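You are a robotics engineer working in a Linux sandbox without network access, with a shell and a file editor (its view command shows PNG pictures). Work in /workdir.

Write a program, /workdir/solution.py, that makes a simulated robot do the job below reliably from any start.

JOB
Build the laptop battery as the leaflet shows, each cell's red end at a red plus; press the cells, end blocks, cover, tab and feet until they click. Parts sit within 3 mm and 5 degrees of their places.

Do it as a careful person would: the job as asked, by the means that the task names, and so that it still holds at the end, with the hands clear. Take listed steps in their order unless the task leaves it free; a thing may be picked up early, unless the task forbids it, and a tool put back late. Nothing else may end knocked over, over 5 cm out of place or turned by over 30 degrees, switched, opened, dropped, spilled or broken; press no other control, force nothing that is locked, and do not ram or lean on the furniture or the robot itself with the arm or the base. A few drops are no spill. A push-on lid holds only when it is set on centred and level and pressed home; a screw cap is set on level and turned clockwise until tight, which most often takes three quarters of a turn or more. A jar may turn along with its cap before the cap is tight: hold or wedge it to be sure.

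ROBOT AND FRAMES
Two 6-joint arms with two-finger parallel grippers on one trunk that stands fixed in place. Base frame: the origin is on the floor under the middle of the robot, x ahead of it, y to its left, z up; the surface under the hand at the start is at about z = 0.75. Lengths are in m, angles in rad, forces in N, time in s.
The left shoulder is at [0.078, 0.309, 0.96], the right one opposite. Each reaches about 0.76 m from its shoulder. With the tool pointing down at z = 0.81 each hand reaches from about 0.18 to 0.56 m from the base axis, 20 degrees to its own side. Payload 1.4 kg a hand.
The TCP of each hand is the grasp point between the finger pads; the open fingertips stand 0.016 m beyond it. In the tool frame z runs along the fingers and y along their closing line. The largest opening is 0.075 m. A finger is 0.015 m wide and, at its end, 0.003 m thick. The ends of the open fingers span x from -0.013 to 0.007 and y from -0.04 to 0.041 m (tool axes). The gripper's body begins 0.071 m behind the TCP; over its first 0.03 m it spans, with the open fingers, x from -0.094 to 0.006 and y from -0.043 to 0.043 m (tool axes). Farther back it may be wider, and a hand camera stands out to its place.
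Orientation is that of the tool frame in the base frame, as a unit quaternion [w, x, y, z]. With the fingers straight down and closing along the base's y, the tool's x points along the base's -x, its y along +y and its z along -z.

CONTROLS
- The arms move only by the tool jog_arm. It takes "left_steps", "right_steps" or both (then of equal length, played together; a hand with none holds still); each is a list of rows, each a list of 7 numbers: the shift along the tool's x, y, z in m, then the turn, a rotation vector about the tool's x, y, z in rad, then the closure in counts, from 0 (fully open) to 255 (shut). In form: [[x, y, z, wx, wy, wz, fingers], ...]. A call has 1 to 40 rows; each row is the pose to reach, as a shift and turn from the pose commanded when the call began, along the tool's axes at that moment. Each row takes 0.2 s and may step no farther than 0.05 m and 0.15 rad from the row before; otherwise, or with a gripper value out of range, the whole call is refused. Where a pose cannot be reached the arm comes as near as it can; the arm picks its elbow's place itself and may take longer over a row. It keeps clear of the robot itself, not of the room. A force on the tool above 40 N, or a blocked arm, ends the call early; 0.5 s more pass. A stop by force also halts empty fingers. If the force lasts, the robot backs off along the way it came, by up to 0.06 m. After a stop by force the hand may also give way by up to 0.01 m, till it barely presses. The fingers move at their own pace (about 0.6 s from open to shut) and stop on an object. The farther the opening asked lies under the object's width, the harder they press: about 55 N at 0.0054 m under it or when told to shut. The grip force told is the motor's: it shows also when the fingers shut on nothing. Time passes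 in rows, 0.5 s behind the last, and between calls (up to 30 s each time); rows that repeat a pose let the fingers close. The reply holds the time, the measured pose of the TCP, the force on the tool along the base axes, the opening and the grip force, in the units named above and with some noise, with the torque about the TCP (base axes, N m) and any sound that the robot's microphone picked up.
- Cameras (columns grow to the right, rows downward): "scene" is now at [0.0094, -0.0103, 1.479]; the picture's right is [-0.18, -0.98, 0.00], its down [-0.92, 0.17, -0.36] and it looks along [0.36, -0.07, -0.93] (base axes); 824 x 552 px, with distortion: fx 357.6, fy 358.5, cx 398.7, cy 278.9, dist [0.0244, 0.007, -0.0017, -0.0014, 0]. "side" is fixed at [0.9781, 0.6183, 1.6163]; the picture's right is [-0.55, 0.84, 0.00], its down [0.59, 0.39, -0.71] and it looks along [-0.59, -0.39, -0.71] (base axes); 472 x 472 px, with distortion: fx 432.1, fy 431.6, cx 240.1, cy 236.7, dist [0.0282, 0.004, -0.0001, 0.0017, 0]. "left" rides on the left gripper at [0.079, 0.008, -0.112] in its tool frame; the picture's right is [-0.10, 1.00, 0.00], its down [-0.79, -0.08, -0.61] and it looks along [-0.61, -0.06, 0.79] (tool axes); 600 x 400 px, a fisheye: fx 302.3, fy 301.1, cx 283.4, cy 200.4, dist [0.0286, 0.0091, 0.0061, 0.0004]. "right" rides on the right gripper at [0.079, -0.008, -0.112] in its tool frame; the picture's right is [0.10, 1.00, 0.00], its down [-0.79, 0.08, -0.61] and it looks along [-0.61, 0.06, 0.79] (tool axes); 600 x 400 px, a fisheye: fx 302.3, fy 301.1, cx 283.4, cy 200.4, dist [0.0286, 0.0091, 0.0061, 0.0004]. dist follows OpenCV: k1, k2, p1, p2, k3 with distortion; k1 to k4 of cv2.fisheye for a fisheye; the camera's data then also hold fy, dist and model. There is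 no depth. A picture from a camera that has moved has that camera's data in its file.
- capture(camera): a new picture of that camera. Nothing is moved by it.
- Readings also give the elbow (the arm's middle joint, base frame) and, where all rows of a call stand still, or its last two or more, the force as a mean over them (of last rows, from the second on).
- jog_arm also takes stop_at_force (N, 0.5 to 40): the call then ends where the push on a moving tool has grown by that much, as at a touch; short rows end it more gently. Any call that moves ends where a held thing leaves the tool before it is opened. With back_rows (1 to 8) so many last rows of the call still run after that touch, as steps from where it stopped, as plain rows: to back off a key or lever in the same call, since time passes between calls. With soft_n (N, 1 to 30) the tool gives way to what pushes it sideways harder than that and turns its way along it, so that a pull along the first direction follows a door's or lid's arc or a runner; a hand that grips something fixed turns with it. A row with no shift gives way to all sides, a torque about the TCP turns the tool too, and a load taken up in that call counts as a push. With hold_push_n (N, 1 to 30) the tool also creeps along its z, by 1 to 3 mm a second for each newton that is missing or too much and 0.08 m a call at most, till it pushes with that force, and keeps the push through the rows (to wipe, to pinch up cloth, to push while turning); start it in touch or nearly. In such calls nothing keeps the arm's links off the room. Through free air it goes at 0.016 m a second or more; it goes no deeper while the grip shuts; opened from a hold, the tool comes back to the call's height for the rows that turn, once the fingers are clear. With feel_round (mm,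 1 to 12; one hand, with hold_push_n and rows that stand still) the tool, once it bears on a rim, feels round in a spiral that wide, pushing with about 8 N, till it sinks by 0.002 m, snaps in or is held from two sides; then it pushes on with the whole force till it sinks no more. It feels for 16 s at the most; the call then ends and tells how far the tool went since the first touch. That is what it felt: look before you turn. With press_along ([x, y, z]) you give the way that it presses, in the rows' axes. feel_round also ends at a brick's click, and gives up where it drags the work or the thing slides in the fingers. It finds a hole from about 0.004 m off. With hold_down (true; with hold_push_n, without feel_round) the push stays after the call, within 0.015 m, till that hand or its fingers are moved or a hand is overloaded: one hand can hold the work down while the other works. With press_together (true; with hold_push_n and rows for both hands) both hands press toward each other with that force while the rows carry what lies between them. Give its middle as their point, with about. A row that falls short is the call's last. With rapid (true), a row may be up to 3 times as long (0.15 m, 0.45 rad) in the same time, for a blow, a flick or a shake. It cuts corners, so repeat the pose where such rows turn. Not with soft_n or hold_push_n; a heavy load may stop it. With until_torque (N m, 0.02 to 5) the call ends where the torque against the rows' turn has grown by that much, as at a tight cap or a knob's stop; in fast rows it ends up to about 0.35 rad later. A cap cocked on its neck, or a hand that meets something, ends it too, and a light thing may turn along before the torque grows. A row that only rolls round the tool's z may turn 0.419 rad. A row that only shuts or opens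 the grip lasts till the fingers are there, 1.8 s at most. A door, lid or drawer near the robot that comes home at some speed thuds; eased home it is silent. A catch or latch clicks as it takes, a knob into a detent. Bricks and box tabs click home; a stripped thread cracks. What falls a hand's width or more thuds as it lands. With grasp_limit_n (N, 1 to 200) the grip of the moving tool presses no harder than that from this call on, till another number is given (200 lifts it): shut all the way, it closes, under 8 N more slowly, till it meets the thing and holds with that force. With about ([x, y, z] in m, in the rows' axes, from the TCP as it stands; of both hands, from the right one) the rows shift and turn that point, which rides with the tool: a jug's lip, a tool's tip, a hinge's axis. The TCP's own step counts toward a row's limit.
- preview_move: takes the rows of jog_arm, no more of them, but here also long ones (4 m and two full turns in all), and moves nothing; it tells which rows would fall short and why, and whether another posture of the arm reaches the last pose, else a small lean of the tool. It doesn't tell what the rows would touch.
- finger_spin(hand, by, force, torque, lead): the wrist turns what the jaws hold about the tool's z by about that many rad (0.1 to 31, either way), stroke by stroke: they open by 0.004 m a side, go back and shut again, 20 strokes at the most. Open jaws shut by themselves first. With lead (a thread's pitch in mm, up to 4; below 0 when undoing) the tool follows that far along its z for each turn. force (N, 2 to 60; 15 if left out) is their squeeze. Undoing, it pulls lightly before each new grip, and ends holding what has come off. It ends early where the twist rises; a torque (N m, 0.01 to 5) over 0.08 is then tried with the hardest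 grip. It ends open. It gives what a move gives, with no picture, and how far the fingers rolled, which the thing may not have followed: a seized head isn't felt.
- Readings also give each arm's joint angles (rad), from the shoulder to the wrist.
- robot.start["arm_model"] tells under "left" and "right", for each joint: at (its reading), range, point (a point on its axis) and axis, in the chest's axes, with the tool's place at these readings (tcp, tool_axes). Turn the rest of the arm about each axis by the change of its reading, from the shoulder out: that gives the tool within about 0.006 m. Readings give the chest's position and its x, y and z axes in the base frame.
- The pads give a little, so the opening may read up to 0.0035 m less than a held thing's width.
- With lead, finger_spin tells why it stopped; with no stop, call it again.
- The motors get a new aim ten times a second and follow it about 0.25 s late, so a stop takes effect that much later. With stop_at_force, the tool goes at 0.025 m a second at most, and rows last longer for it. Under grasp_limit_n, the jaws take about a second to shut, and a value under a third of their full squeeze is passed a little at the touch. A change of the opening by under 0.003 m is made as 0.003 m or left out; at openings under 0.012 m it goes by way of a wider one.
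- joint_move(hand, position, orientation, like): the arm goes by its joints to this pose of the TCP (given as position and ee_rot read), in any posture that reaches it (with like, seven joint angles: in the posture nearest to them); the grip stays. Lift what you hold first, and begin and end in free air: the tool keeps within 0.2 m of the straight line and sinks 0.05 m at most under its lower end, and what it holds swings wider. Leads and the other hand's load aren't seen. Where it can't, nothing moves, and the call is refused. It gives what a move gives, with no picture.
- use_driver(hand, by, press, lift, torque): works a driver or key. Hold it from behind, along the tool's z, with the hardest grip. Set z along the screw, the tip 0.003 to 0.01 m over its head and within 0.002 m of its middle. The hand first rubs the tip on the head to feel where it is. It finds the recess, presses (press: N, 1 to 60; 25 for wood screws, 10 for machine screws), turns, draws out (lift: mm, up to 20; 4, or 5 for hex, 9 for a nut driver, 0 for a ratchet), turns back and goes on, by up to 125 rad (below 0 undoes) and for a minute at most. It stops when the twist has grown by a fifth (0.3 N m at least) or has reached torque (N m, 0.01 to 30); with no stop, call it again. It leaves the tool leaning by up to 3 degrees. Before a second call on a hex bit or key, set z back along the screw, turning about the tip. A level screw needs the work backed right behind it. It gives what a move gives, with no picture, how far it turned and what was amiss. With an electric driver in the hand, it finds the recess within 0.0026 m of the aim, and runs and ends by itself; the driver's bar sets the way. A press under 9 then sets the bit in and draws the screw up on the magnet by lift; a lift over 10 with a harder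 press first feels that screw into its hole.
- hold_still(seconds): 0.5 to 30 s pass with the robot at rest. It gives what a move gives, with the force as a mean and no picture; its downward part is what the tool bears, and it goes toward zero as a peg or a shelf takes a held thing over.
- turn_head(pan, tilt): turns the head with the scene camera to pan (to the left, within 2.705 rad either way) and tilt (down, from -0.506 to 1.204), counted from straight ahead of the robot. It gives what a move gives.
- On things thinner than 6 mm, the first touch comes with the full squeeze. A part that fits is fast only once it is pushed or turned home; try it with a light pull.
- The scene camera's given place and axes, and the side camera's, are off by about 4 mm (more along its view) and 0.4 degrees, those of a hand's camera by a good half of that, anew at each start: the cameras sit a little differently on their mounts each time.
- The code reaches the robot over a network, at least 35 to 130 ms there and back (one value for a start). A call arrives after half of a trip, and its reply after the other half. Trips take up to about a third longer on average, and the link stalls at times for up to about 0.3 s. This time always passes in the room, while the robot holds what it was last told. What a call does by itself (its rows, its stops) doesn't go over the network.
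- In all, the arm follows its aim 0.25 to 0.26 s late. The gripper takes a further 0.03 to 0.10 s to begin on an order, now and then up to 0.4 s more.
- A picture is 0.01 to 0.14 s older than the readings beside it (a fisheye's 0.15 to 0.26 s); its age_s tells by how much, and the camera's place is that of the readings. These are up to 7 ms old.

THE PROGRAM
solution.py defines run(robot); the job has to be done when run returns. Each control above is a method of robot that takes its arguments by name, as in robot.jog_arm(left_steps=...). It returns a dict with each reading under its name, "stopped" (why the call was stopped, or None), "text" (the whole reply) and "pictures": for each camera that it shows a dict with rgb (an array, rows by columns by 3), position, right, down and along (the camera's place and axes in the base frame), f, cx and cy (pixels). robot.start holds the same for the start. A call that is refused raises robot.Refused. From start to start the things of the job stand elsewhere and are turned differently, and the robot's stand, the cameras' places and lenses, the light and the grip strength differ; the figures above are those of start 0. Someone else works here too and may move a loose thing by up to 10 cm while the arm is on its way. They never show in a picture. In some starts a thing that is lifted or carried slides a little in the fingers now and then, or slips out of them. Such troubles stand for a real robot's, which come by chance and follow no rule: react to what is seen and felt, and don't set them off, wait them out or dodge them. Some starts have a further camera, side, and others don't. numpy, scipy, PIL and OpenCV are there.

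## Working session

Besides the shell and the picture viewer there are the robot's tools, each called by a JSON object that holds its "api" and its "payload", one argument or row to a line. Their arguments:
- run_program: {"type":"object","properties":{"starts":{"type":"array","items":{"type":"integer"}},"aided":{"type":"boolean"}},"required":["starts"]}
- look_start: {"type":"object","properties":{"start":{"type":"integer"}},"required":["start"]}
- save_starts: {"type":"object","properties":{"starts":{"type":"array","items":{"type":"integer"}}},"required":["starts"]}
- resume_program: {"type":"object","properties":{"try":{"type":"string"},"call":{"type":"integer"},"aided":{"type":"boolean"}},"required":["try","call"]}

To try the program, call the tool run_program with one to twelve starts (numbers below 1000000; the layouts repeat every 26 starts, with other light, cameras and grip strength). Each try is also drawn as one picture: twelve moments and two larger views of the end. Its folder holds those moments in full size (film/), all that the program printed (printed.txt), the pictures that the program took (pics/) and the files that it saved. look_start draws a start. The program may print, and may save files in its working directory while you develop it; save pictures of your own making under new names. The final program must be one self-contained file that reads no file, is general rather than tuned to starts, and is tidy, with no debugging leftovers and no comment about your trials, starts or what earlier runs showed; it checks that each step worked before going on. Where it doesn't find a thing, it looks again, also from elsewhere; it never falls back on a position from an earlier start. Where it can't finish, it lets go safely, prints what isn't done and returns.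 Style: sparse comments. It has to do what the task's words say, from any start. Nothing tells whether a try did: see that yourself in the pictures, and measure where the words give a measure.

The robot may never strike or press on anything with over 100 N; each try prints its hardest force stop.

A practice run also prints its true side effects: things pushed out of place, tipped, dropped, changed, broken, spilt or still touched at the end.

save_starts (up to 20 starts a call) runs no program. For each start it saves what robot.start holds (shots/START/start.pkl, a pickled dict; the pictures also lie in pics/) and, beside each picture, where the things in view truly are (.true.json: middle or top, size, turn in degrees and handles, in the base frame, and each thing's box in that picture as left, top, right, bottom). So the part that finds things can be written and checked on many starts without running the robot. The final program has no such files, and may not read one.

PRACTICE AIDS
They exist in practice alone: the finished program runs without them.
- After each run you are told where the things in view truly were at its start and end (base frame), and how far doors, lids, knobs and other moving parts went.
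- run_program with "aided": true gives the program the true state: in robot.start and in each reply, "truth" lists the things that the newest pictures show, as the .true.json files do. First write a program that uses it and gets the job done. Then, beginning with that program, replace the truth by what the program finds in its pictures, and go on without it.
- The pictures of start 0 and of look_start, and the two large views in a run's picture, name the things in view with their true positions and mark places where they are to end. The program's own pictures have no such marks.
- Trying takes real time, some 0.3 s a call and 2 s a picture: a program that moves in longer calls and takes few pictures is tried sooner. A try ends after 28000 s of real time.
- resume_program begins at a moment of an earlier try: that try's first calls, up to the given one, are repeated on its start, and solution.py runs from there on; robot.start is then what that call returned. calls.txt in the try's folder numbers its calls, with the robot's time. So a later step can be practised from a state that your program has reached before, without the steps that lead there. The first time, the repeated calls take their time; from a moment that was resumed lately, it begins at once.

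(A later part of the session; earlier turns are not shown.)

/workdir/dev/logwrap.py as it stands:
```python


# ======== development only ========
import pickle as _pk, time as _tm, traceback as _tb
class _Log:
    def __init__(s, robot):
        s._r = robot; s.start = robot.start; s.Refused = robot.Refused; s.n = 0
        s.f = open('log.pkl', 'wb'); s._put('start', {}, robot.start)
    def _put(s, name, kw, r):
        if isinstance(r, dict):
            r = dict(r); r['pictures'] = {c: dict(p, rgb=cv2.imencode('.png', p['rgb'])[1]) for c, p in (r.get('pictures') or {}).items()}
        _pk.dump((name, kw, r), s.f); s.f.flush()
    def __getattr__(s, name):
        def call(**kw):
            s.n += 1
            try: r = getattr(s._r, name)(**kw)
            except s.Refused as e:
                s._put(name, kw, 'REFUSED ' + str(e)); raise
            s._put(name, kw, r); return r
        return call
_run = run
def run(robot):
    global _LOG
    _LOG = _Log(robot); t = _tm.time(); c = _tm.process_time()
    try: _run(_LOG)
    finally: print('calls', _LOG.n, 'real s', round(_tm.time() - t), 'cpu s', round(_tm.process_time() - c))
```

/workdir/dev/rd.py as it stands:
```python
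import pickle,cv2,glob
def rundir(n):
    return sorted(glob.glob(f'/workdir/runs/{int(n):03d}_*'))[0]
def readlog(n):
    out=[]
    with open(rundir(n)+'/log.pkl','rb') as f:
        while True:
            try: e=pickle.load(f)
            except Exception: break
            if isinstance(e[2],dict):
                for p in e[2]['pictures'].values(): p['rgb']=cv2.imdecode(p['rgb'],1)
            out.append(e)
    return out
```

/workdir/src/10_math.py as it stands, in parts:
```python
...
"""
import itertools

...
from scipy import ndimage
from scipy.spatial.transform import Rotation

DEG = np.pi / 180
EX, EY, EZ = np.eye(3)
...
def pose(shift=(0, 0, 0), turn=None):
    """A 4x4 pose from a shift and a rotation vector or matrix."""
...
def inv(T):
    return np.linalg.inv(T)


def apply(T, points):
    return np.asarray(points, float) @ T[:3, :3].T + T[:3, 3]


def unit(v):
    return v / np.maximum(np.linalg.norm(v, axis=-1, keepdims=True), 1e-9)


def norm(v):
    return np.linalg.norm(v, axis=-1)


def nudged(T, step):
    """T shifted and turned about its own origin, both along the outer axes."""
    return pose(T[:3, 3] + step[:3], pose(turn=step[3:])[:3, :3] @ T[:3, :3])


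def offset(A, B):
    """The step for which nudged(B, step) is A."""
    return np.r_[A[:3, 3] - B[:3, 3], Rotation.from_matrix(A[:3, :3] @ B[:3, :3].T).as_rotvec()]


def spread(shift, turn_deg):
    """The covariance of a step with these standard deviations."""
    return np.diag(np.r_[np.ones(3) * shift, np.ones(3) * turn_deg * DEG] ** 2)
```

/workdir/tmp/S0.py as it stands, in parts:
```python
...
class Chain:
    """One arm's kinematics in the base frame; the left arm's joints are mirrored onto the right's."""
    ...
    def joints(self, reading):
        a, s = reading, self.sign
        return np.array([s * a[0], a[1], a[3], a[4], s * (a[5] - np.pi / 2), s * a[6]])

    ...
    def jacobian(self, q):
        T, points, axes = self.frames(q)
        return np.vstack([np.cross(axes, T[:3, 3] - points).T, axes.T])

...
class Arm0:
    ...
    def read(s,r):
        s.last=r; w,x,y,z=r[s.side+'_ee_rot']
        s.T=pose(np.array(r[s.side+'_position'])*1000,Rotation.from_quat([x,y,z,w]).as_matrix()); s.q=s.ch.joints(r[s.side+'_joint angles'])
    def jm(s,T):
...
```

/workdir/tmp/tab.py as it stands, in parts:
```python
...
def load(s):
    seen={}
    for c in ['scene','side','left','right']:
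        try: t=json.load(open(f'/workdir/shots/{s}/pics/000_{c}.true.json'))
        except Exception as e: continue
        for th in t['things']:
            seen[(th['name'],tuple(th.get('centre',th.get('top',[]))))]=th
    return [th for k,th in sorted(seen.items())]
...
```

View /workdir/tmp/b.png

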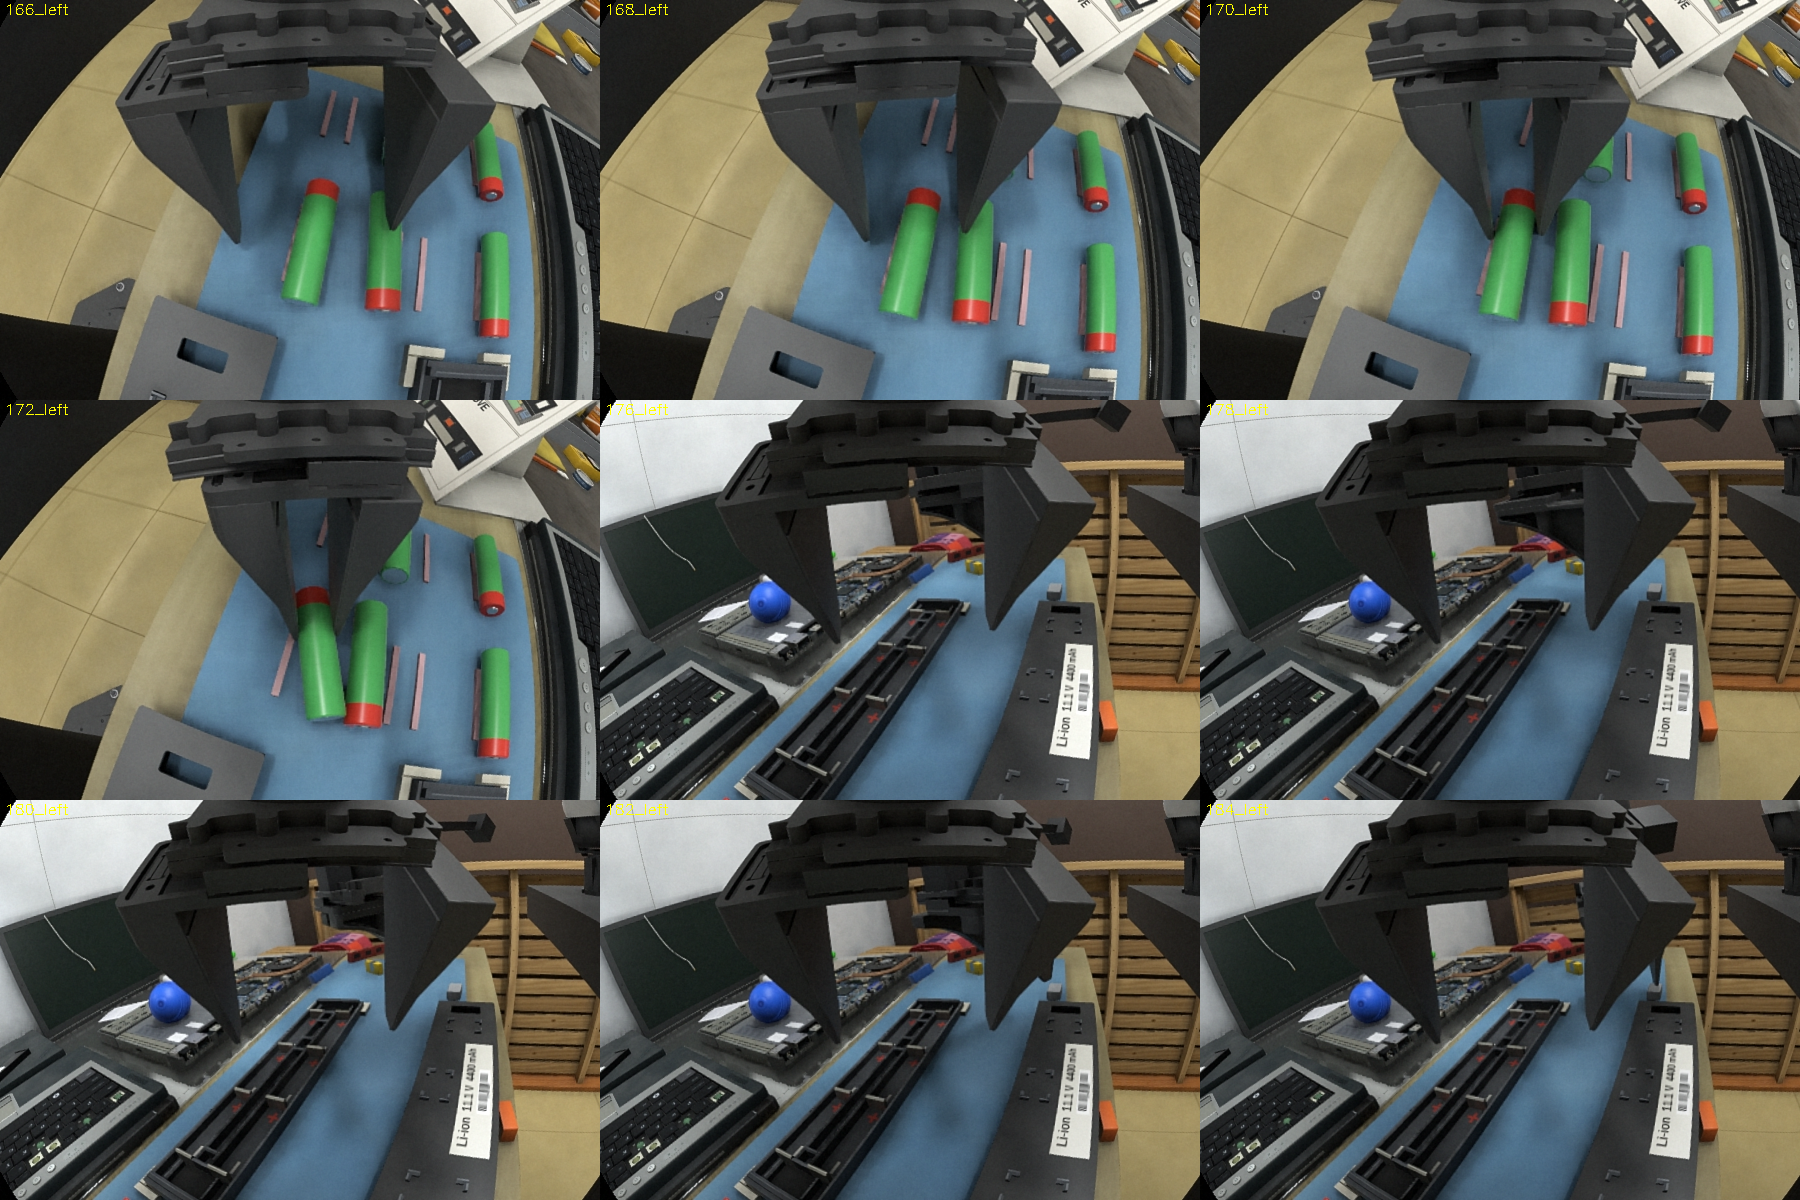

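```bash
cd /workdir
cat > tmp/t.py <<'E'
import sys; sys.path+=['dev','tmp']
from rd import *; import numpy as np
L=readlog(6); ims=[]
for i in [44,46,48,52,54,56,60,62,64,68,70,72,76,78,82,84,86,90,92,94]:
    im=L[i][2]['pictures']['right']['rgb'][::-1,::-1,::-1]
    im=cv2.resize(im[200:340,245:395],None,fx=2.3,fy=2.3,interpolation=cv2.INTER_LANCZOS4); cv2.putText(im,str(i),(4,14),0,0.5,(0,255,255),1); ims.append(im)
cv2.imwrite('tmp/a.png',np.vstack([np.hstack(ims[i:i+5]) for i in range(0,20,5)]))
E
python3 tmp/t.py
```

```text
(no output)
```

View /workdir/tmp/a.png

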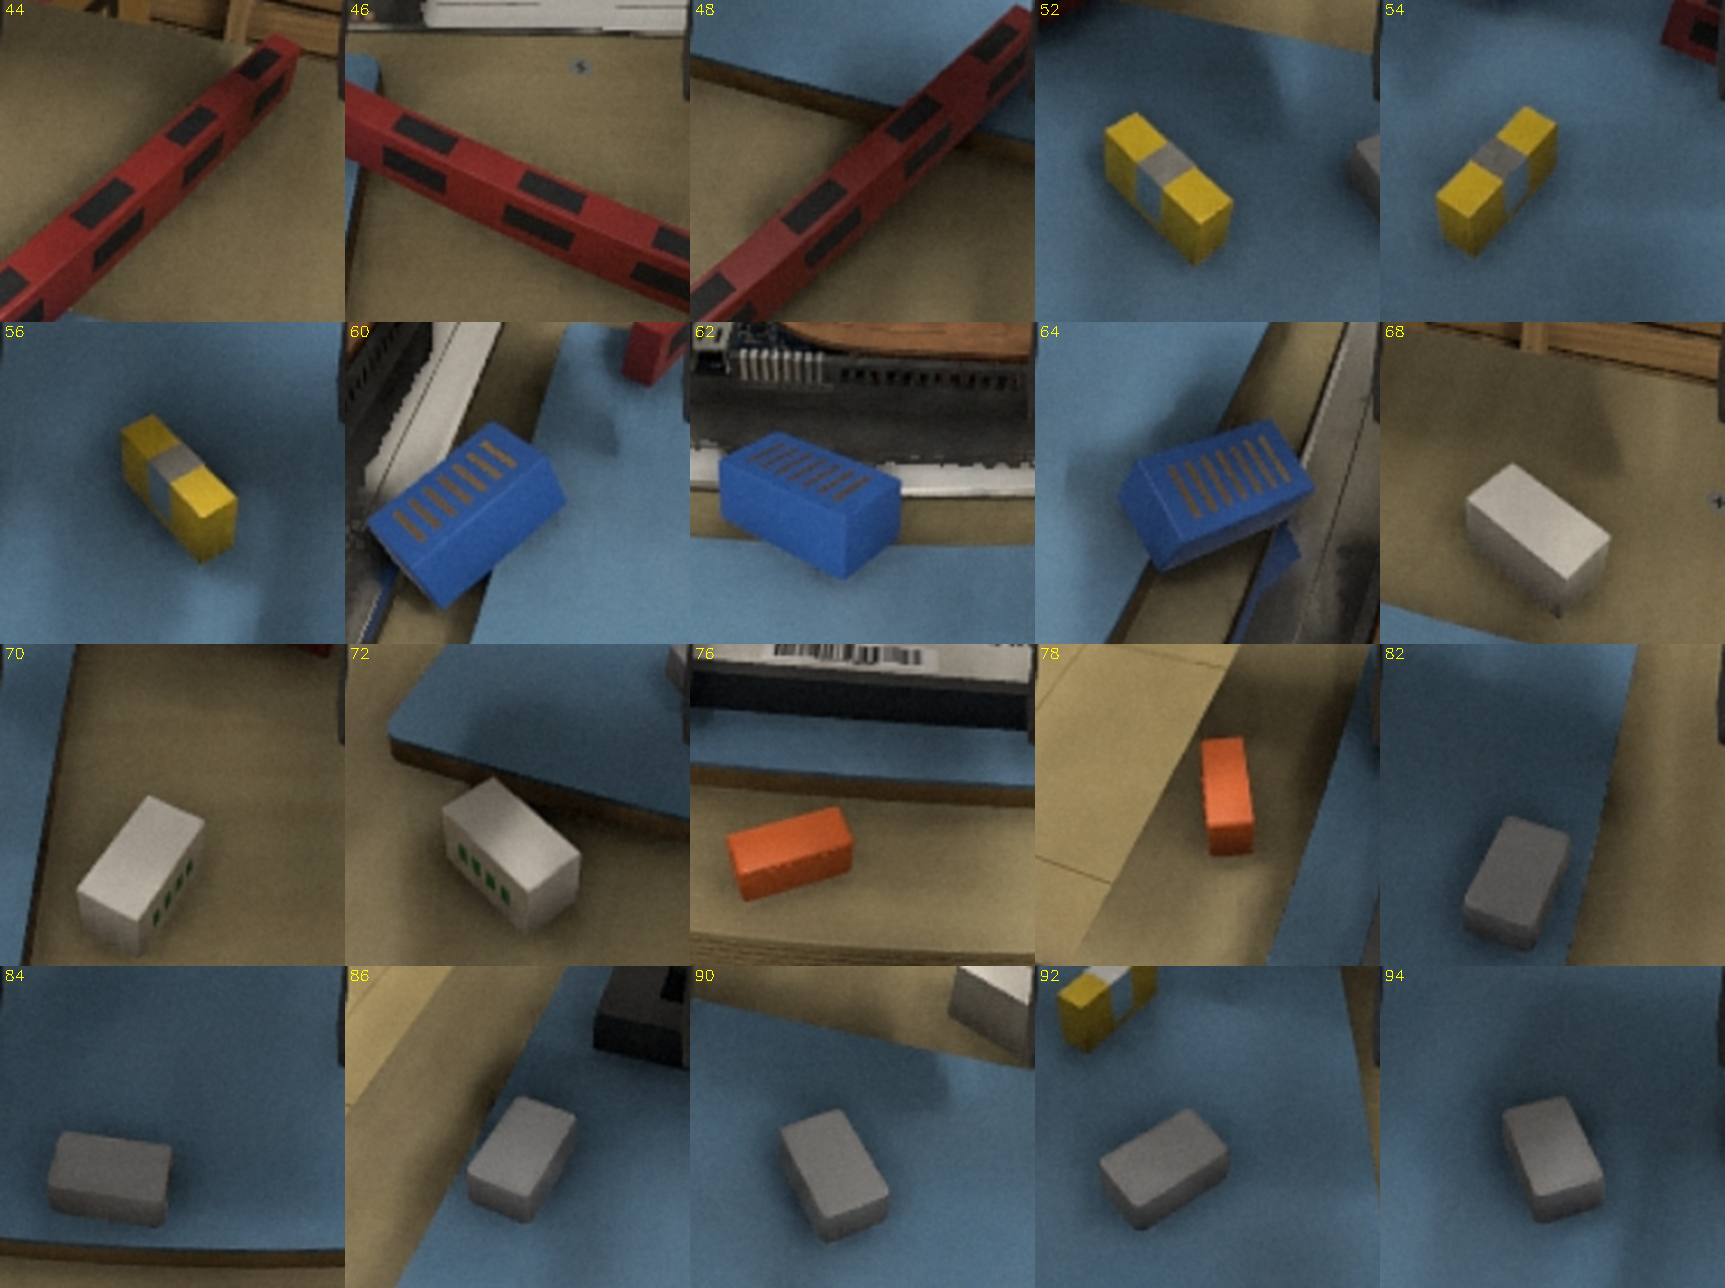

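```bash
cd /workdir; sed -i 's/^from scipy.spatial.transform import Rotation/from scipy.spatial import ConvexHull\nfrom scipy.spatial.transform import Rotation/; s/^import itertools/import copy\nimport itertools/' src/10_math.py; cat > src/30_solid.py <<'E'
# ---------------------------------------------------------------- solids

class Solid:
    """A coloured convex body, used both to predict pictures and to keep clear of things."""

    def __init__(self, corners, colour):
        self.corners, self.colour = np.array(corners, float), colour
        hull = ConvexHull(self.corners)
        _, first, face = np.unique(hull.equations.round(4) + 0.0, axis=0, return_index=True, return_inverse=True)
        self.normals, self.offsets = hull.equations[first, :3], hull.equations[first, 3]
        self.edges = np.array([[*np.delete(simplex, k), face[i], face[j]]
                               for i, simplex in enumerate(hull.simplices)
                               for k, j in enumerate(hull.neighbors[i]) if face[i] < face[j]])
        self.sharp = np.sum(self.normals[self.edges[:, 2]] * self.normals[self.edges[:, 3]], 1) < 0.5
        self.middle = self.corners.mean(0)
        self.radius = norm(self.corners - self.middle).max()

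    def moved(self, T):
        new = copy.copy(self)
        new.corners, new.middle = apply(T, self.corners), apply(T, self.middle)
        new.normals = self.normals @ T[:3, :3].T
        new.offsets = self.offsets - new.normals @ T[:3, 3]
        return new

    def distance(self, points):
        return (self.normals @ points.T + self.offsets[:, None]).max(0)

    def edges_from(self, eye):
        front = (self.normals @ eye + self.offsets > 0)[self.edges[:, 2:]]
        return self.corners[self.edges[(front[:, 0] != front[:, 1]) | (front[:, 0] & self.sharp), :2]]


def box(x, y, z, colour=None):
    return Solid(list(itertools.product(x, y, z)), colour)


def both(half, middle=0.0):
    return middle - half, middle + half


def rounded_box(x, y, z, cut, colour):
    ring = [*itertools.product(both(x), both(y - cut)), *itertools.product(both(x - cut), both(y))]
    return Solid([(*p, h) for p in ring for h in z], colour)


def rod(x, radius, colour):
    angles = np.arange(24) * np.pi / 12
    return Solid([(end, radius * np.cos(a), radius * np.sin(a)) for end in x for a in angles], colour)


def moved(solids, T):
    return [solid.moved(T) for solid in solids]


def cast(solids, eye, rays):
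    """Depth, shaded colour (NaN where unknown) and index of the first solid on each ray."""
    depth, colour, index = np.full(len(rays), np.inf), np.full((len(rays), 3), np.nan), np.full(len(rays), -1)
    for i, solid in enumerate(solids):
        toward = solid.middle - eye
        near = np.flatnonzero(toward @ toward - (rays @ toward) ** 2 < solid.radius ** 2)
        if not len(near):
            continue
        slope = solid.normals @ rays[near].T + 1e-12
        reach = -(solid.normals @ eye + solid.offsets)[:, None] / slope
        entries = np.where(slope < 0, reach, -np.inf)
        enter = entries.max(0)
        hit = (enter > 0) & (enter < np.where(slope > 0, reach, np.inf).min(0)) & (enter < depth[near])
        depth[near[hit]], index[near[hit]] = enter[hit], i
        shade = 0.6 + 0.4 * np.maximum(solid.normals[entries[:, hit].argmax(0), 2], 0)
        colour[near[hit]] = np.nan if solid.colour is None else shade[:, None] * solid.colour
    return depth, colour, index


def clearance(points, solids, enough=30.0):
    """The least distance of the points from the solids, negative inside, at most `enough`."""
    low, high = points.min(0), points.max(0)
    for solid in solids:
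        if np.all(solid.corners.min(0) < high + max(enough, 0)) and np.all(solid.corners.max(0) > low - max(enough, 0)):
            enough = min(enough, solid.distance(points).min())
    return enough


E
cat > src/50_vision.py <<'E'
# ---------------------------------------------------------------- vision

TONE_AXES = np.array([[1 / 3, 1 / 3, 1 / 3], [1.3, 0, -1.3], [-0.75, 1.5, -0.75]], np.float32)


def tone(rgb):
    """Log brightness, warmth and greenness: their differences do not depend on the light."""
    return np.log(rgb + 10) @ TONE_AXES.T


def told_pose(picture):
    axes = np.column_stack([picture["right"], picture["down"], picture["along"]])
    return pose(np.array(picture["position"]) * 1000, Rotation.from_matrix(axes).as_matrix())


class View:
    """A picture, its lens and the camera's pose T."""

    def __init__(self, picture, T):
        self.rgb, self.T = np.asarray(picture["rgb"], np.float32), T
        self.focal = np.array([picture["f"], picture.get("fy", picture["f"])])
        self.centre = np.array([picture["cx"], picture["cy"]])
        self.lens = np.array(picture.get("dist", np.zeros(5)))
        self.fisheye = picture.get("model") == "fisheye"
        self.hidden = np.zeros(self.rgb.shape[:2], np.uint8)

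    @property
    def eye(self):
        return self.T[:3, 3]

    def project(self, points):
        x, y, z = np.moveaxis((points - self.eye) @ self.T[:3, :3], -1, 0)
        k = self.lens
        if self.fisheye:
            r = np.maximum(np.hypot(x, y), 1e-9)
            angle = np.arctan2(r, z)
            scale = angle * np.polyval([*k[::-1], 1], angle ** 2) / r
            return np.stack([x * scale, y * scale], -1) * self.focal + self.centre
        x, y = np.clip([x, y] / np.maximum(z, 1e-6), -3, 3)
        r2 = x * x + y * y
        scale = np.polyval([k[4], k[1], k[0], 1], r2) + 2 * (k[2] * y + k[3] * x)
        return np.stack([x * scale + k[3] * r2, y * scale + k[2] * r2], -1) * self.focal + self.centre

    def hide(self, solids, margin):
        """Marks the pixels that the solids cover."""
        self.hidden[:] = 0
        for solid in solids:
            ends = solid.corners[solid.edges[:, :2]]
            pixels = self.project(np.linspace(ends[:, 0], ends[:, 1], 5).reshape(-1, 3))
            cv2.fillConvexPoly(self.hidden, cv2.convexHull(np.clip(pixels, -3000, 3000).round().astype(np.int32)), 1)
        self.hidden = cv2.dilate(self.hidden, np.ones((2 * margin + 1,) * 2, np.uint8))

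    def sample(self, pixels):
        """Colours at a 2-d array of pixels, and which of them are in clear view."""
        pixels = pixels.astype(np.float32)
        rgb = cv2.remap(self.rgb, pixels, None, cv2.INTER_LINEAR, borderMode=cv2.BORDER_REPLICATE)
        return rgb, cv2.remap(self.hidden, pixels, None, cv2.INTER_NEAREST, borderValue=1) == 0


class Outline:
    """Points on the visible edges of some solids, and the picture's profile across each."""

    def __init__(self, view, solids, others, pivot, cov, spacing):
        ends = np.concatenate([solid.edges_from(view.eye) for solid in solids])
        along = ends[:, 1] - ends[:, 0]
        nearest = np.clip(np.sum((view.eye - ends[:, 0]) * along, 1) / norm(along) ** 2, 0, 1)
        distance = norm(ends[:, 0] + nearest[:, None] * along - view.eye)
        count = np.round(norm(along) * view.focal[0] / distance / spacing + 0.2).astype(int)
        edge = np.repeat(np.arange(len(ends)), count)
        share = (np.arange(len(edge)) - (np.cumsum(count) - count)[edge] + 0.5) / count[edge]
        points, along = ends[edge, 0] + share[:, None] * along[edge], unit(along[edge])
        pixels = view.project(points)
        tangent = unit(view.project(points + 0.1 * along) - pixels)
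        cells = np.c_[pixels // (0.8 * spacing), np.abs(tangent[:, 0]) > 0.7]
        keep = np.unique(cells, axis=0, return_index=True)[1]
        keep = keep[np.all((pixels[keep] > 3) & (pixels[keep] < np.array(view.hidden.shape[::-1]) - 4), 1)]
        keep = keep[view.hidden[pixels[keep, 1].astype(int), pixels[keep, 0].astype(int)] == 0]

        sight = points[keep] - view.eye
        across = unit(np.cross(sight, along[keep]))
        aside = across * norm(sight)[:, None] * 1.2 / view.focal[0]
        depth, colour, _ = cast(solids + others, view.eye, unit(np.vstack([sight, sight - aside, sight + aside])))
        depth, colour = depth.reshape(3, -1), tone(colour).reshape(3, -1, 3)
        step = colour[2] - colour[1]
        good = (depth[0] > norm(sight) - 0.7) & (depth.min(0) > norm(sight) - 12) & ~(norm(step) < 0.25)
        keep, across, self.step = keep[good], across[good], step[good]
        self.points, self.pixels, tangent = points[keep], pixels[keep], tangent[keep]
        self.count = len(keep)
        if not self.count:
            return
        normal = tangent[:, ::-1] * (-1, 1)
        gain = np.sum((view.project(self.points + 0.1 * across) - self.pixels) * normal, 1) / 0.1
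        self.normal = normal * np.sign(gain)[:, None]
        self.jacobian = np.abs(gain)[:, None] * np.c_[across, np.cross(self.points - pivot, across)]
        sigma = np.sqrt(np.sum(self.jacobian @ cov * self.jacobian, 1))
        self.range = int(np.clip(3 * np.median(sigma), 3, 70)) + 4
        self.read_profiles(view, tangent)

    def read_profiles(self, view, tangent):
        self.offsets = np.arange(-self.range, self.range + 1)
        lines = self.pixels[:, None] + self.offsets[:, None] * self.normal[:, None]
        samples = [view.sample(lines + shift * tangent[:, None]) for shift in (-1, 0, 1)]
        rgb = np.mean([s[0] for s in samples], 0)
        clear = ndimage.minimum_filter1d(samples[1][1], 5, axis=1)
        change = ndimage.correlate1d(tone(rgb), [-0.5, -0.5, 0, 0.5, 0.5], axis=1)
        size = norm(change) + 1e-6
        known = np.isfinite(self.step[:, :1])
        agree = np.where(known, np.maximum(np.sum(change * unit(self.step)[:, None], 2), 0) / size, 0.8)
        scale = np.where(known, 0.06 + 0.3 * norm(self.step)[:, None], 0.4)
        self.response = np.tanh(size * agree / scale) * agree ** 2 * clear
        self.slope = norm(ndimage.correlate1d(rgb, [-0.25, -0.75, 0, 0.75, 0.25], axis=1))

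    def search(self, mean, cov):
        """The step, within the prior, that lays the most edge points on fitting edges."""
        rng, root = np.random.default_rng(0), np.linalg.cholesky(cov)
        rows = rng.permutation(self.count)[:350]
        centre, shape = np.zeros(6), np.eye(6) * 1.2
        for _ in range(7):
            trials = centre + rng.standard_normal((700, 6)) @ shape.T
            shifts = (mean + trials @ root.T) @ self.jacobian[rows].T
            width = max(np.median(shifts.std(0)) / 3, 0.7)
            wide = ndimage.maximum_filter1d(self.response[rows], 2 * int(width / 1.5) + 1, axis=1)
            wide = np.pad(ndimage.gaussian_filter1d(wide, width, axis=1), ((0, 0), (1, 1)))
            columns = np.clip(np.round(shifts).astype(int) + self.range + 1, 0, 2 * self.range + 2)
            score = wide[np.arange(len(rows)), columns].mean(1) - 0.002 * np.sum(trials ** 2, 1)
            best = trials[np.argsort(-score)[:35]]
            centre, shape = best[:12].mean(0), np.linalg.cholesky(1.2 * np.cov(best.T) + 1e-6 * np.eye(6))
        return mean + root @ centre

    def nearest_edges(self, expected, slack):
        """For each profile the place and strength of the best edge near the expected place."""
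        before, here, after = self.slope[:, :-2], self.slope[:, 1:-1], self.slope[:, 2:]
        places = self.offsets[1:-1] + np.clip(0.5 * (after - before) / (2 * here - before - after + 1e-6), -0.5, 0.5)
        strength = self.response[:, 1:-1] * ((here > before) & (here >= after))
        pick = np.arange(self.count), np.argmax(strength / (1 + ((places - expected[:, None]) / slack) ** 2), 1)
        return places[pick], strength[pick]

    def refine(self, mean, cov, slack):
        """Robust least squares: the step, its covariance and the share of the edges found."""
        step, prior = np.zeros(6), np.linalg.inv(cov)
        for width in np.geomspace(slack, 0.9, 5):
            places, strength = self.nearest_edges(self.jacobian @ step, 1.5 * width)
            self.weight = strength / (1 + ((places - self.jacobian @ step) / width) ** 2) ** 2
            weighted = self.jacobian.T * self.weight / (0.5 + self.weight.sum() / 100)
            information = prior + weighted @ self.jacobian
            step = np.linalg.solve(information, prior @ mean + weighted @ places)
        found = strength * np.exp(-0.5 * (places - self.jacobian @ step) ** 2)
        return step, np.linalg.inv(information), found.mean()


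class Fit:
    """A pose, its covariance, and how well and at how many points the picture bears it out."""

    def __init__(self, T, cov, score=0.0, count=0):
        self.T, self.cov, self.score, self.count = T, cov, score, count


def align(view, model, prior, cov, others=(), spacing=3.0, search=True):
    """Moves the model from its prior pose until its edges lie on those of the picture."""
    fit = Fit(prior, cov)
    for slack in ((None, 4.0, 1.5) if search else (3.0, 1.5)):
        outline = Outline(view, moved(model, fit.T), list(others), fit.T[:3, 3], cov * (slack is None), spacing)
        if outline.count < 8:
            return Fit(prior, cov)
        if slack is None:
            fit = Fit(nudged(fit.T, outline.search(np.zeros(6), cov)), cov)
        else:
            step, after, score = outline.refine(offset(prior, fit.T), cov, slack)
            fit = Fit(nudged(fit.T, step), after, score, outline.count)
    return fit


E
cat > dev/geo.py <<'E'
import sys,pickle; sys.path+=['/workdir/dev']
from rd import *
for f in ('10_math','20_kin','30_solid','50_vision'): exec(open(f'/workdir/src/{f}.py').read())
np.set_printoptions(suppress=True,precision=2,linewidth=200)
MAT,WOOD,GREY,CREAM,RED=map(np.array,((85,125,160),(150,130,85),(58,58,63),(200,195,180),(170,45,40)))
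def calpics():
    out=[]
    M=pose((433.2,61.8,760),EZ*-88.9*DEG)
    for i,e in enumerate(pickle.load(open('/workdir/runs/005_start2/log.pkl','rb'))):
        if i: 
            w,x,y,z=e['quat']; out.append(dict(id=f'5_{i}',side=e['side'],pic=e['pic'],q=Chain(e['side']).joints(e['q']),w=e['w']*1000,tool=inv(M)@pose(np.array(e['p'])*1000,Rotation.from_quat([x,y,z,w]).as_matrix())))
    for i,(n,kw,r) in enumerate(readlog(6)):
        if n!='capture': last=r; continue
        s=kw['camera']
        if s in('left','right'):
            w,x,y,z=last[s+'_ee_rot']; out.append(dict(id=f'6_{i}',side=s,pic=r['pictures'][s],q=Chain(s).joints(last[s+'_joint angles']),w=last[s+'_grip_width']*1000,tool=inv(M)@pose(np.array(last[s+'_position'])*1000,Rotation.from_quat([x,y,z,w]).as_matrix())))
    for e in out: e['T0']=inv(M)@told_pose(e['pic'])
    return out
def crude(w):
    h=w/2
    return [Solid([(x,s*(h+y),z) for x,y,z in [(6,-2,17),(6,5,17),(-8,-2,17),(-8,5,17),(8,-2,-65),(8,32,-65),(-70,-2,-65),(-70,34,-65)]],None) for s in (1,-1)]+[box((-94,8),both(50),(-100,-66))]
def draw(view,solids,others=(),k=2,col=(0,255,255),im=None):
    if im is None: im=cv2.resize((255*(view.rgb[:,:,::-1]/255)**.75).astype(np.uint8),None,fx=k,fy=k,interpolation=cv2.INTER_CUBIC)
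    o=Outline(view,list(solids),list(others),np.zeros(3),np.zeros((6,6)),1.5)
    for p in o.pixels:
        x,y=np.round((p+.5)*k-.5).astype(int); im[y,x]=col
    return im
E
cat > tmp/t.py <<'E'
import sys; sys.path+=['dev']
from geo import *
import time
model=[box((-900,410),(-195,80),(-40,-10),WOOD),rounded_box(320,105,(-10,0),2,MAT).moved(pose((0,-40,0))),box(both(134),both(29.5),(0,3),GREY)]
for s in (1,-1):
    model+=[box(both(134),(s*27,s*29.5),(3,13),GREY),box((s*131,s*134),both(27),(3,13),GREY)]
    for t in (1,-1): model+=[box((s*134.5,s*140.5),(t*13,t*36),(0,6),CREAM),box((s*117,s*134.5),(t*30,t*36),(0,6),CREAM)]
    for u in (-68.5,0,68.5):
        model+=[box(both(5,u+24),both(1.2,s*16.5),(3,3.1),RED),box(both(1.2,u+24),both(5,s*16.5),(3,3.1),RED),box(both(5,u-24),both(1.2,s*16.5),(3,3.1),CREAM)]
P=calpics(); out=[]
for e in P:
    if e['id'][0]=='6' and int(e['id'][2:])>136: continue
    v=View(e['pic'],e['T0']); v.hide(moved(crude(e['w']),e['tool']),3)
    piv=pose(e['tool'][:3,3]); t=time.time()
    m=moved(model,inv(piv))
    f=align(v,m,piv,spread(8,2.5),spacing=5); f=align(v,m,f.T,spread(4,1.5),spacing=5)
    D=f.T@inv(piv); e['T']=inv(D)@e['T0']; e['score']=f.score
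    d=offset(inv(D)@e['tool'],e['tool'])
    if len(out)%4==0: print(e['id'],e['side'][0],round(f.score,2),f.count,d[:3],d[3:]/DEG,round(time.time()-t,2))
    out.append(e)
pickle.dump(out,open('tmp/cal.pkl','wb'))
ims=[]
for e in out:
    if e['id'] in ('5_2','6_97','6_114','6_122'):
        v=View(e['pic'],e['T0']); v.hide(moved(crude(e['w']),e['tool']),3); v.T=e['T']; ims.append(draw(v,model,k=1.5)[::-1,::-1])
cv2.imwrite('tmp/a.png',np.vstack([np.hstack(ims[:2]),np.hstack(ims[2:])]))
E
python3 tmp/t.py
```

```text
5_1 r 0.47 655 [ 3.1   2.58 -1.39] [-2.44  0.27 -3.01] 0.16
5_5 r 0.34 449 [4.14 0.44 1.43] [-3.04 -0.78 -3.06] 0.09
5_9 r 0.35 428 [ 4.75 -4.41 -2.1 ] [-1.74 -0.05 -2.8 ] 0.08
5_13 r 0.38 203 [4.45 2.28 5.37] [-2.5   2.48 -4.15] 0.05
5_17 r 0.38 424 [ 1.99 -4.66 -2.01] [-2.7   0.99 -2.16] 0.08
5_21 r 0.27 406 [-3.21 -7.38 -7.56] [-2.39  0.93 -2.83] 0.09
5_25 r 0.16 300 [ -1.71 -15.17   6.35] [-0.44 -5.17 -4.01] 0.06
5_29 r 0.35 240 [-11.74 -10.62  -6.59] [-1.95 -1.46 -3.14] 0.05
5_33 r 0.51 48 [  4.49 -10.1    3.76] [-1.25  4.47 -2.18] 0.03
5_37 l 0.43 732 [-5.31  2.26  3.66] [-2.36 -0.05 -1.29] 0.11
5_41 l 0.34 428 [-10.62   2.76   4.49] [-1.81  0.51 -1.02] 0.08
5_45 l 0.33 487 [-8.19  2.28  0.7 ] [-1.18  0.71 -1.34] 0.09
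5_49 l 0.37 297 [-7.81 18.44  5.65] [-7.06 -4.37  1.87] 0.07
5_53 l 0.44 376 [-1.96  4.44  2.82] [-1.81 -0.7  -1.13] 0.08
5_57 l 0.4 291 [-1.7   2.55  2.58] [-1.25 -1.37 -0.84] 0.07
6_39 r 0.43 474 [ 2.87 -1.23  1.89] [-2.62  0.8  -2.79] 0.09
6_48 r 0.35 332 [ -4.4   -5.64 -11.9 ] [-2.11 -0.31 -3.44] 0.07
6_60 r 0.38 204 [ 9.3  -6.92 -3.05] [-0.44  4.35 -1.38] 0.05
6_70 r 0.3 402 [ 2.09 -2.66 -0.02] [-2.93  2.28 -2.81] 0.08
6_82 r 0.39 273 [3.66 1.22 1.2 ] [-2.04  1.08 -2.59] 0.07
6_92 r 0.41 298 [ 5.91 -2.71 -6.05] [-1.07  3.5  -2.06] 0.07
6_101 r 0.44 539 [ 4.55 -9.37  4.14] [-6.14  1.18 -2.18] 0.09
6_109 r 0.39 424 [ 2.51 -0.09  2.11] [-1.93 -0.91 -2.88] 0.11
6_118 l 0.35 600 [-5.26 -0.38 -0.36] [-2.46 -0.54 -1.81] 0.1
6_126 l 0.4 418 [-5.58  2.06  7.83] [-4.67 -0.26 -0.45] 0.09
6_134 l 0.46 220 [ 1.42 12.41 -1.88] [-7.92 -1.45 -1.81] 0.06
```

View /workdir/tmp/a.png

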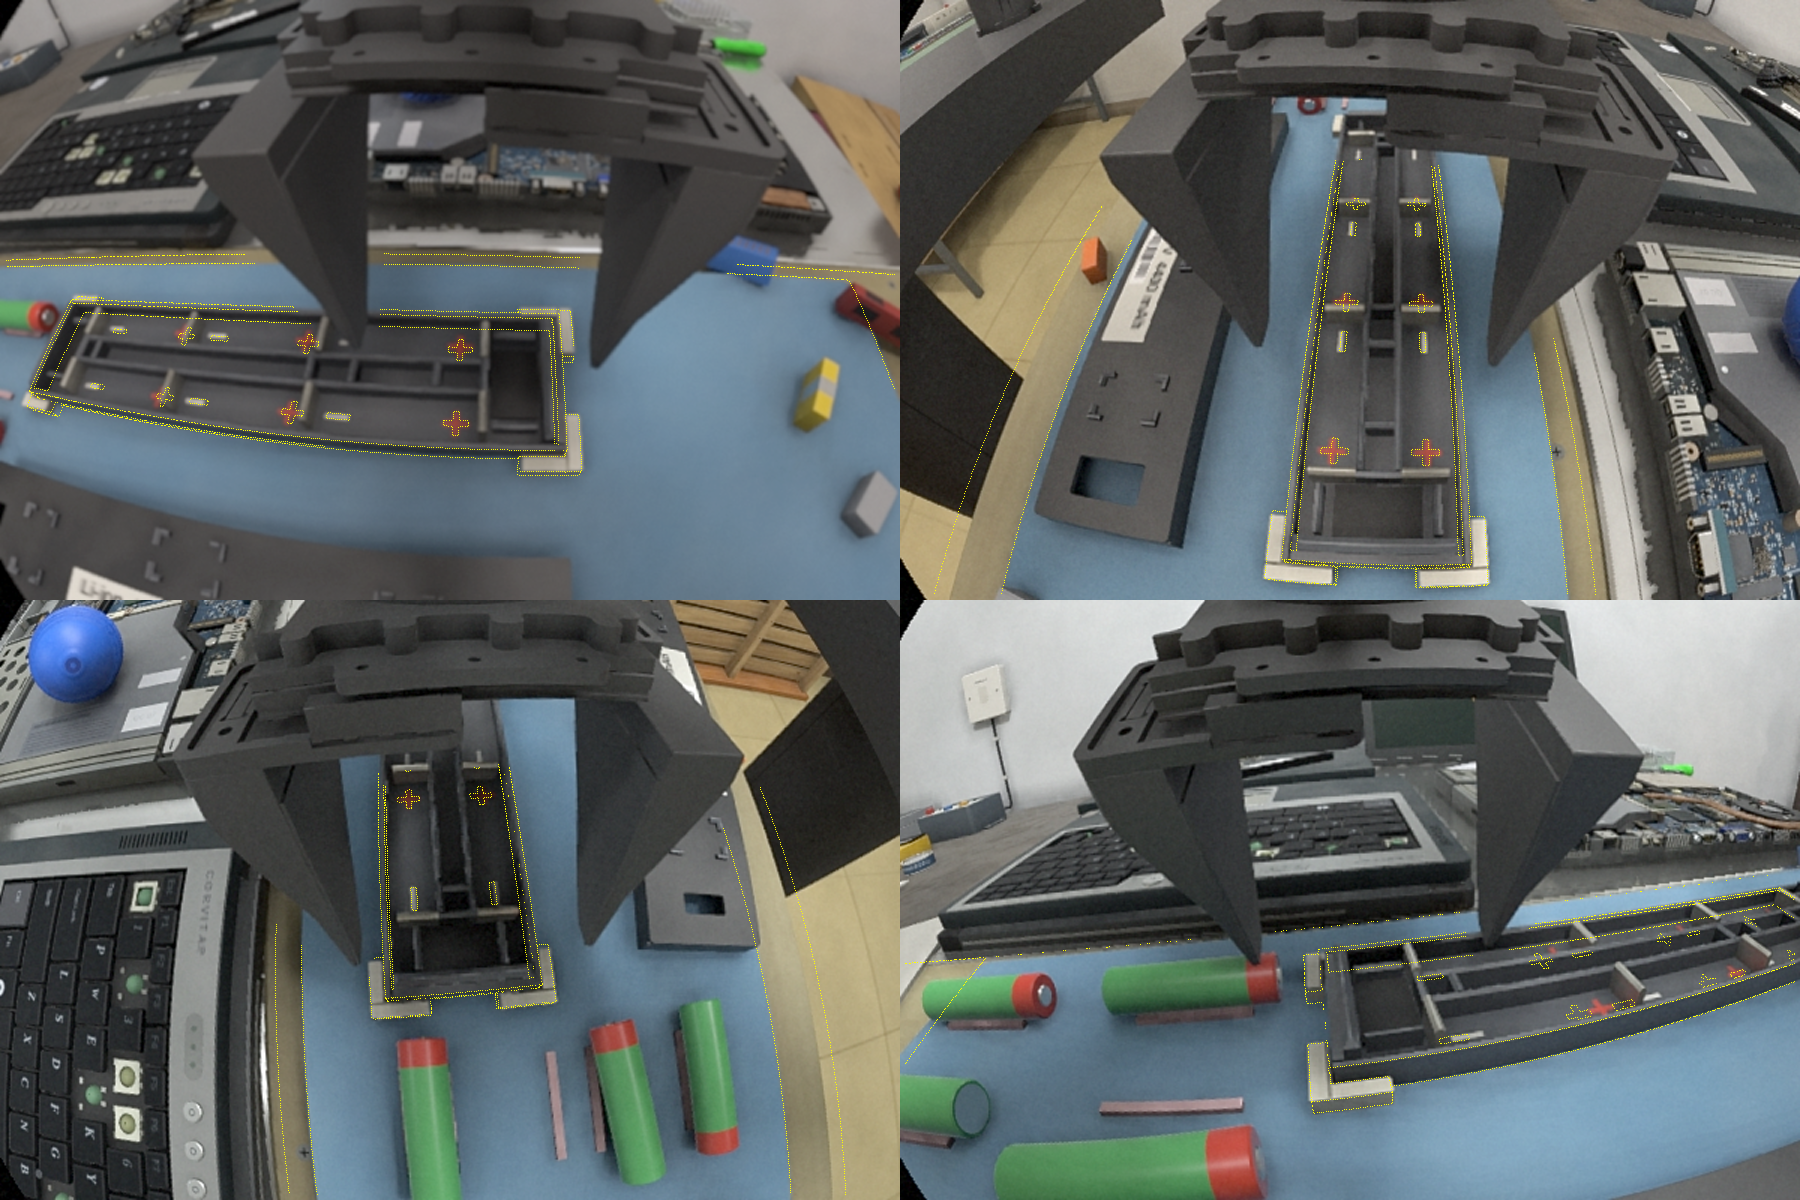

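```bash
cd /workdir; cat >> dev/geo.py <<'E'
def ortho(v,x,y,z,k=6,grid=10,gam=0.6):
    X,Y=np.meshgrid(np.arange(x[0],x[1],1/k),np.arange(y[1],y[0],-1/k))
    im=cv2.remap(v.rgb,v.project(np.stack([X,Y,X*0+z],-1)).astype(np.float32),None,cv2.INTER_CUBIC)
    im=(255*np.clip(im[:,:,::-1]/200,0,1)**gam).astype(np.uint8).copy()
    for u in range(int(np.ceil(x[0]/grid))*grid,x[1],grid):
        c=int((u-x[0])*k); cv2.putText(im,str(u),(c-10,10),0,.35,(0,0,255))
        for w in range(int(np.ceil(y[0]/grid))*grid,y[1],grid):
            r=int((y[1]-w)*k); cv2.circle(im,(c,r),1,(0,255,255),-1); cv2.putText(im,str(w),(0,r+4),0,.35,(0,0,255))
    return im
E
cat > tmp/t.py <<'E'
import sys; sys.path+=['dev']
from geo import *
P={e['id']:e for e in pickle.load(open('tmp/cal.pkl','rb'))}
V=lambda i:View(P[i]['pic'],P[i]['T'])
cv2.imwrite('tmp/a.png',np.vstack([np.hstack([ortho(V('6_116'),(-145,0),(-38,38),13),ortho(V('6_97'),(0,145),(-38,38),13)]),np.hstack([ortho(V('5_42'),(-145,0),(-135,-62),16),ortho(V('6_105'),(0,145),(-135,-62),16)])]))
E
python3 tmp/t.py
```

```text
(no output)
```

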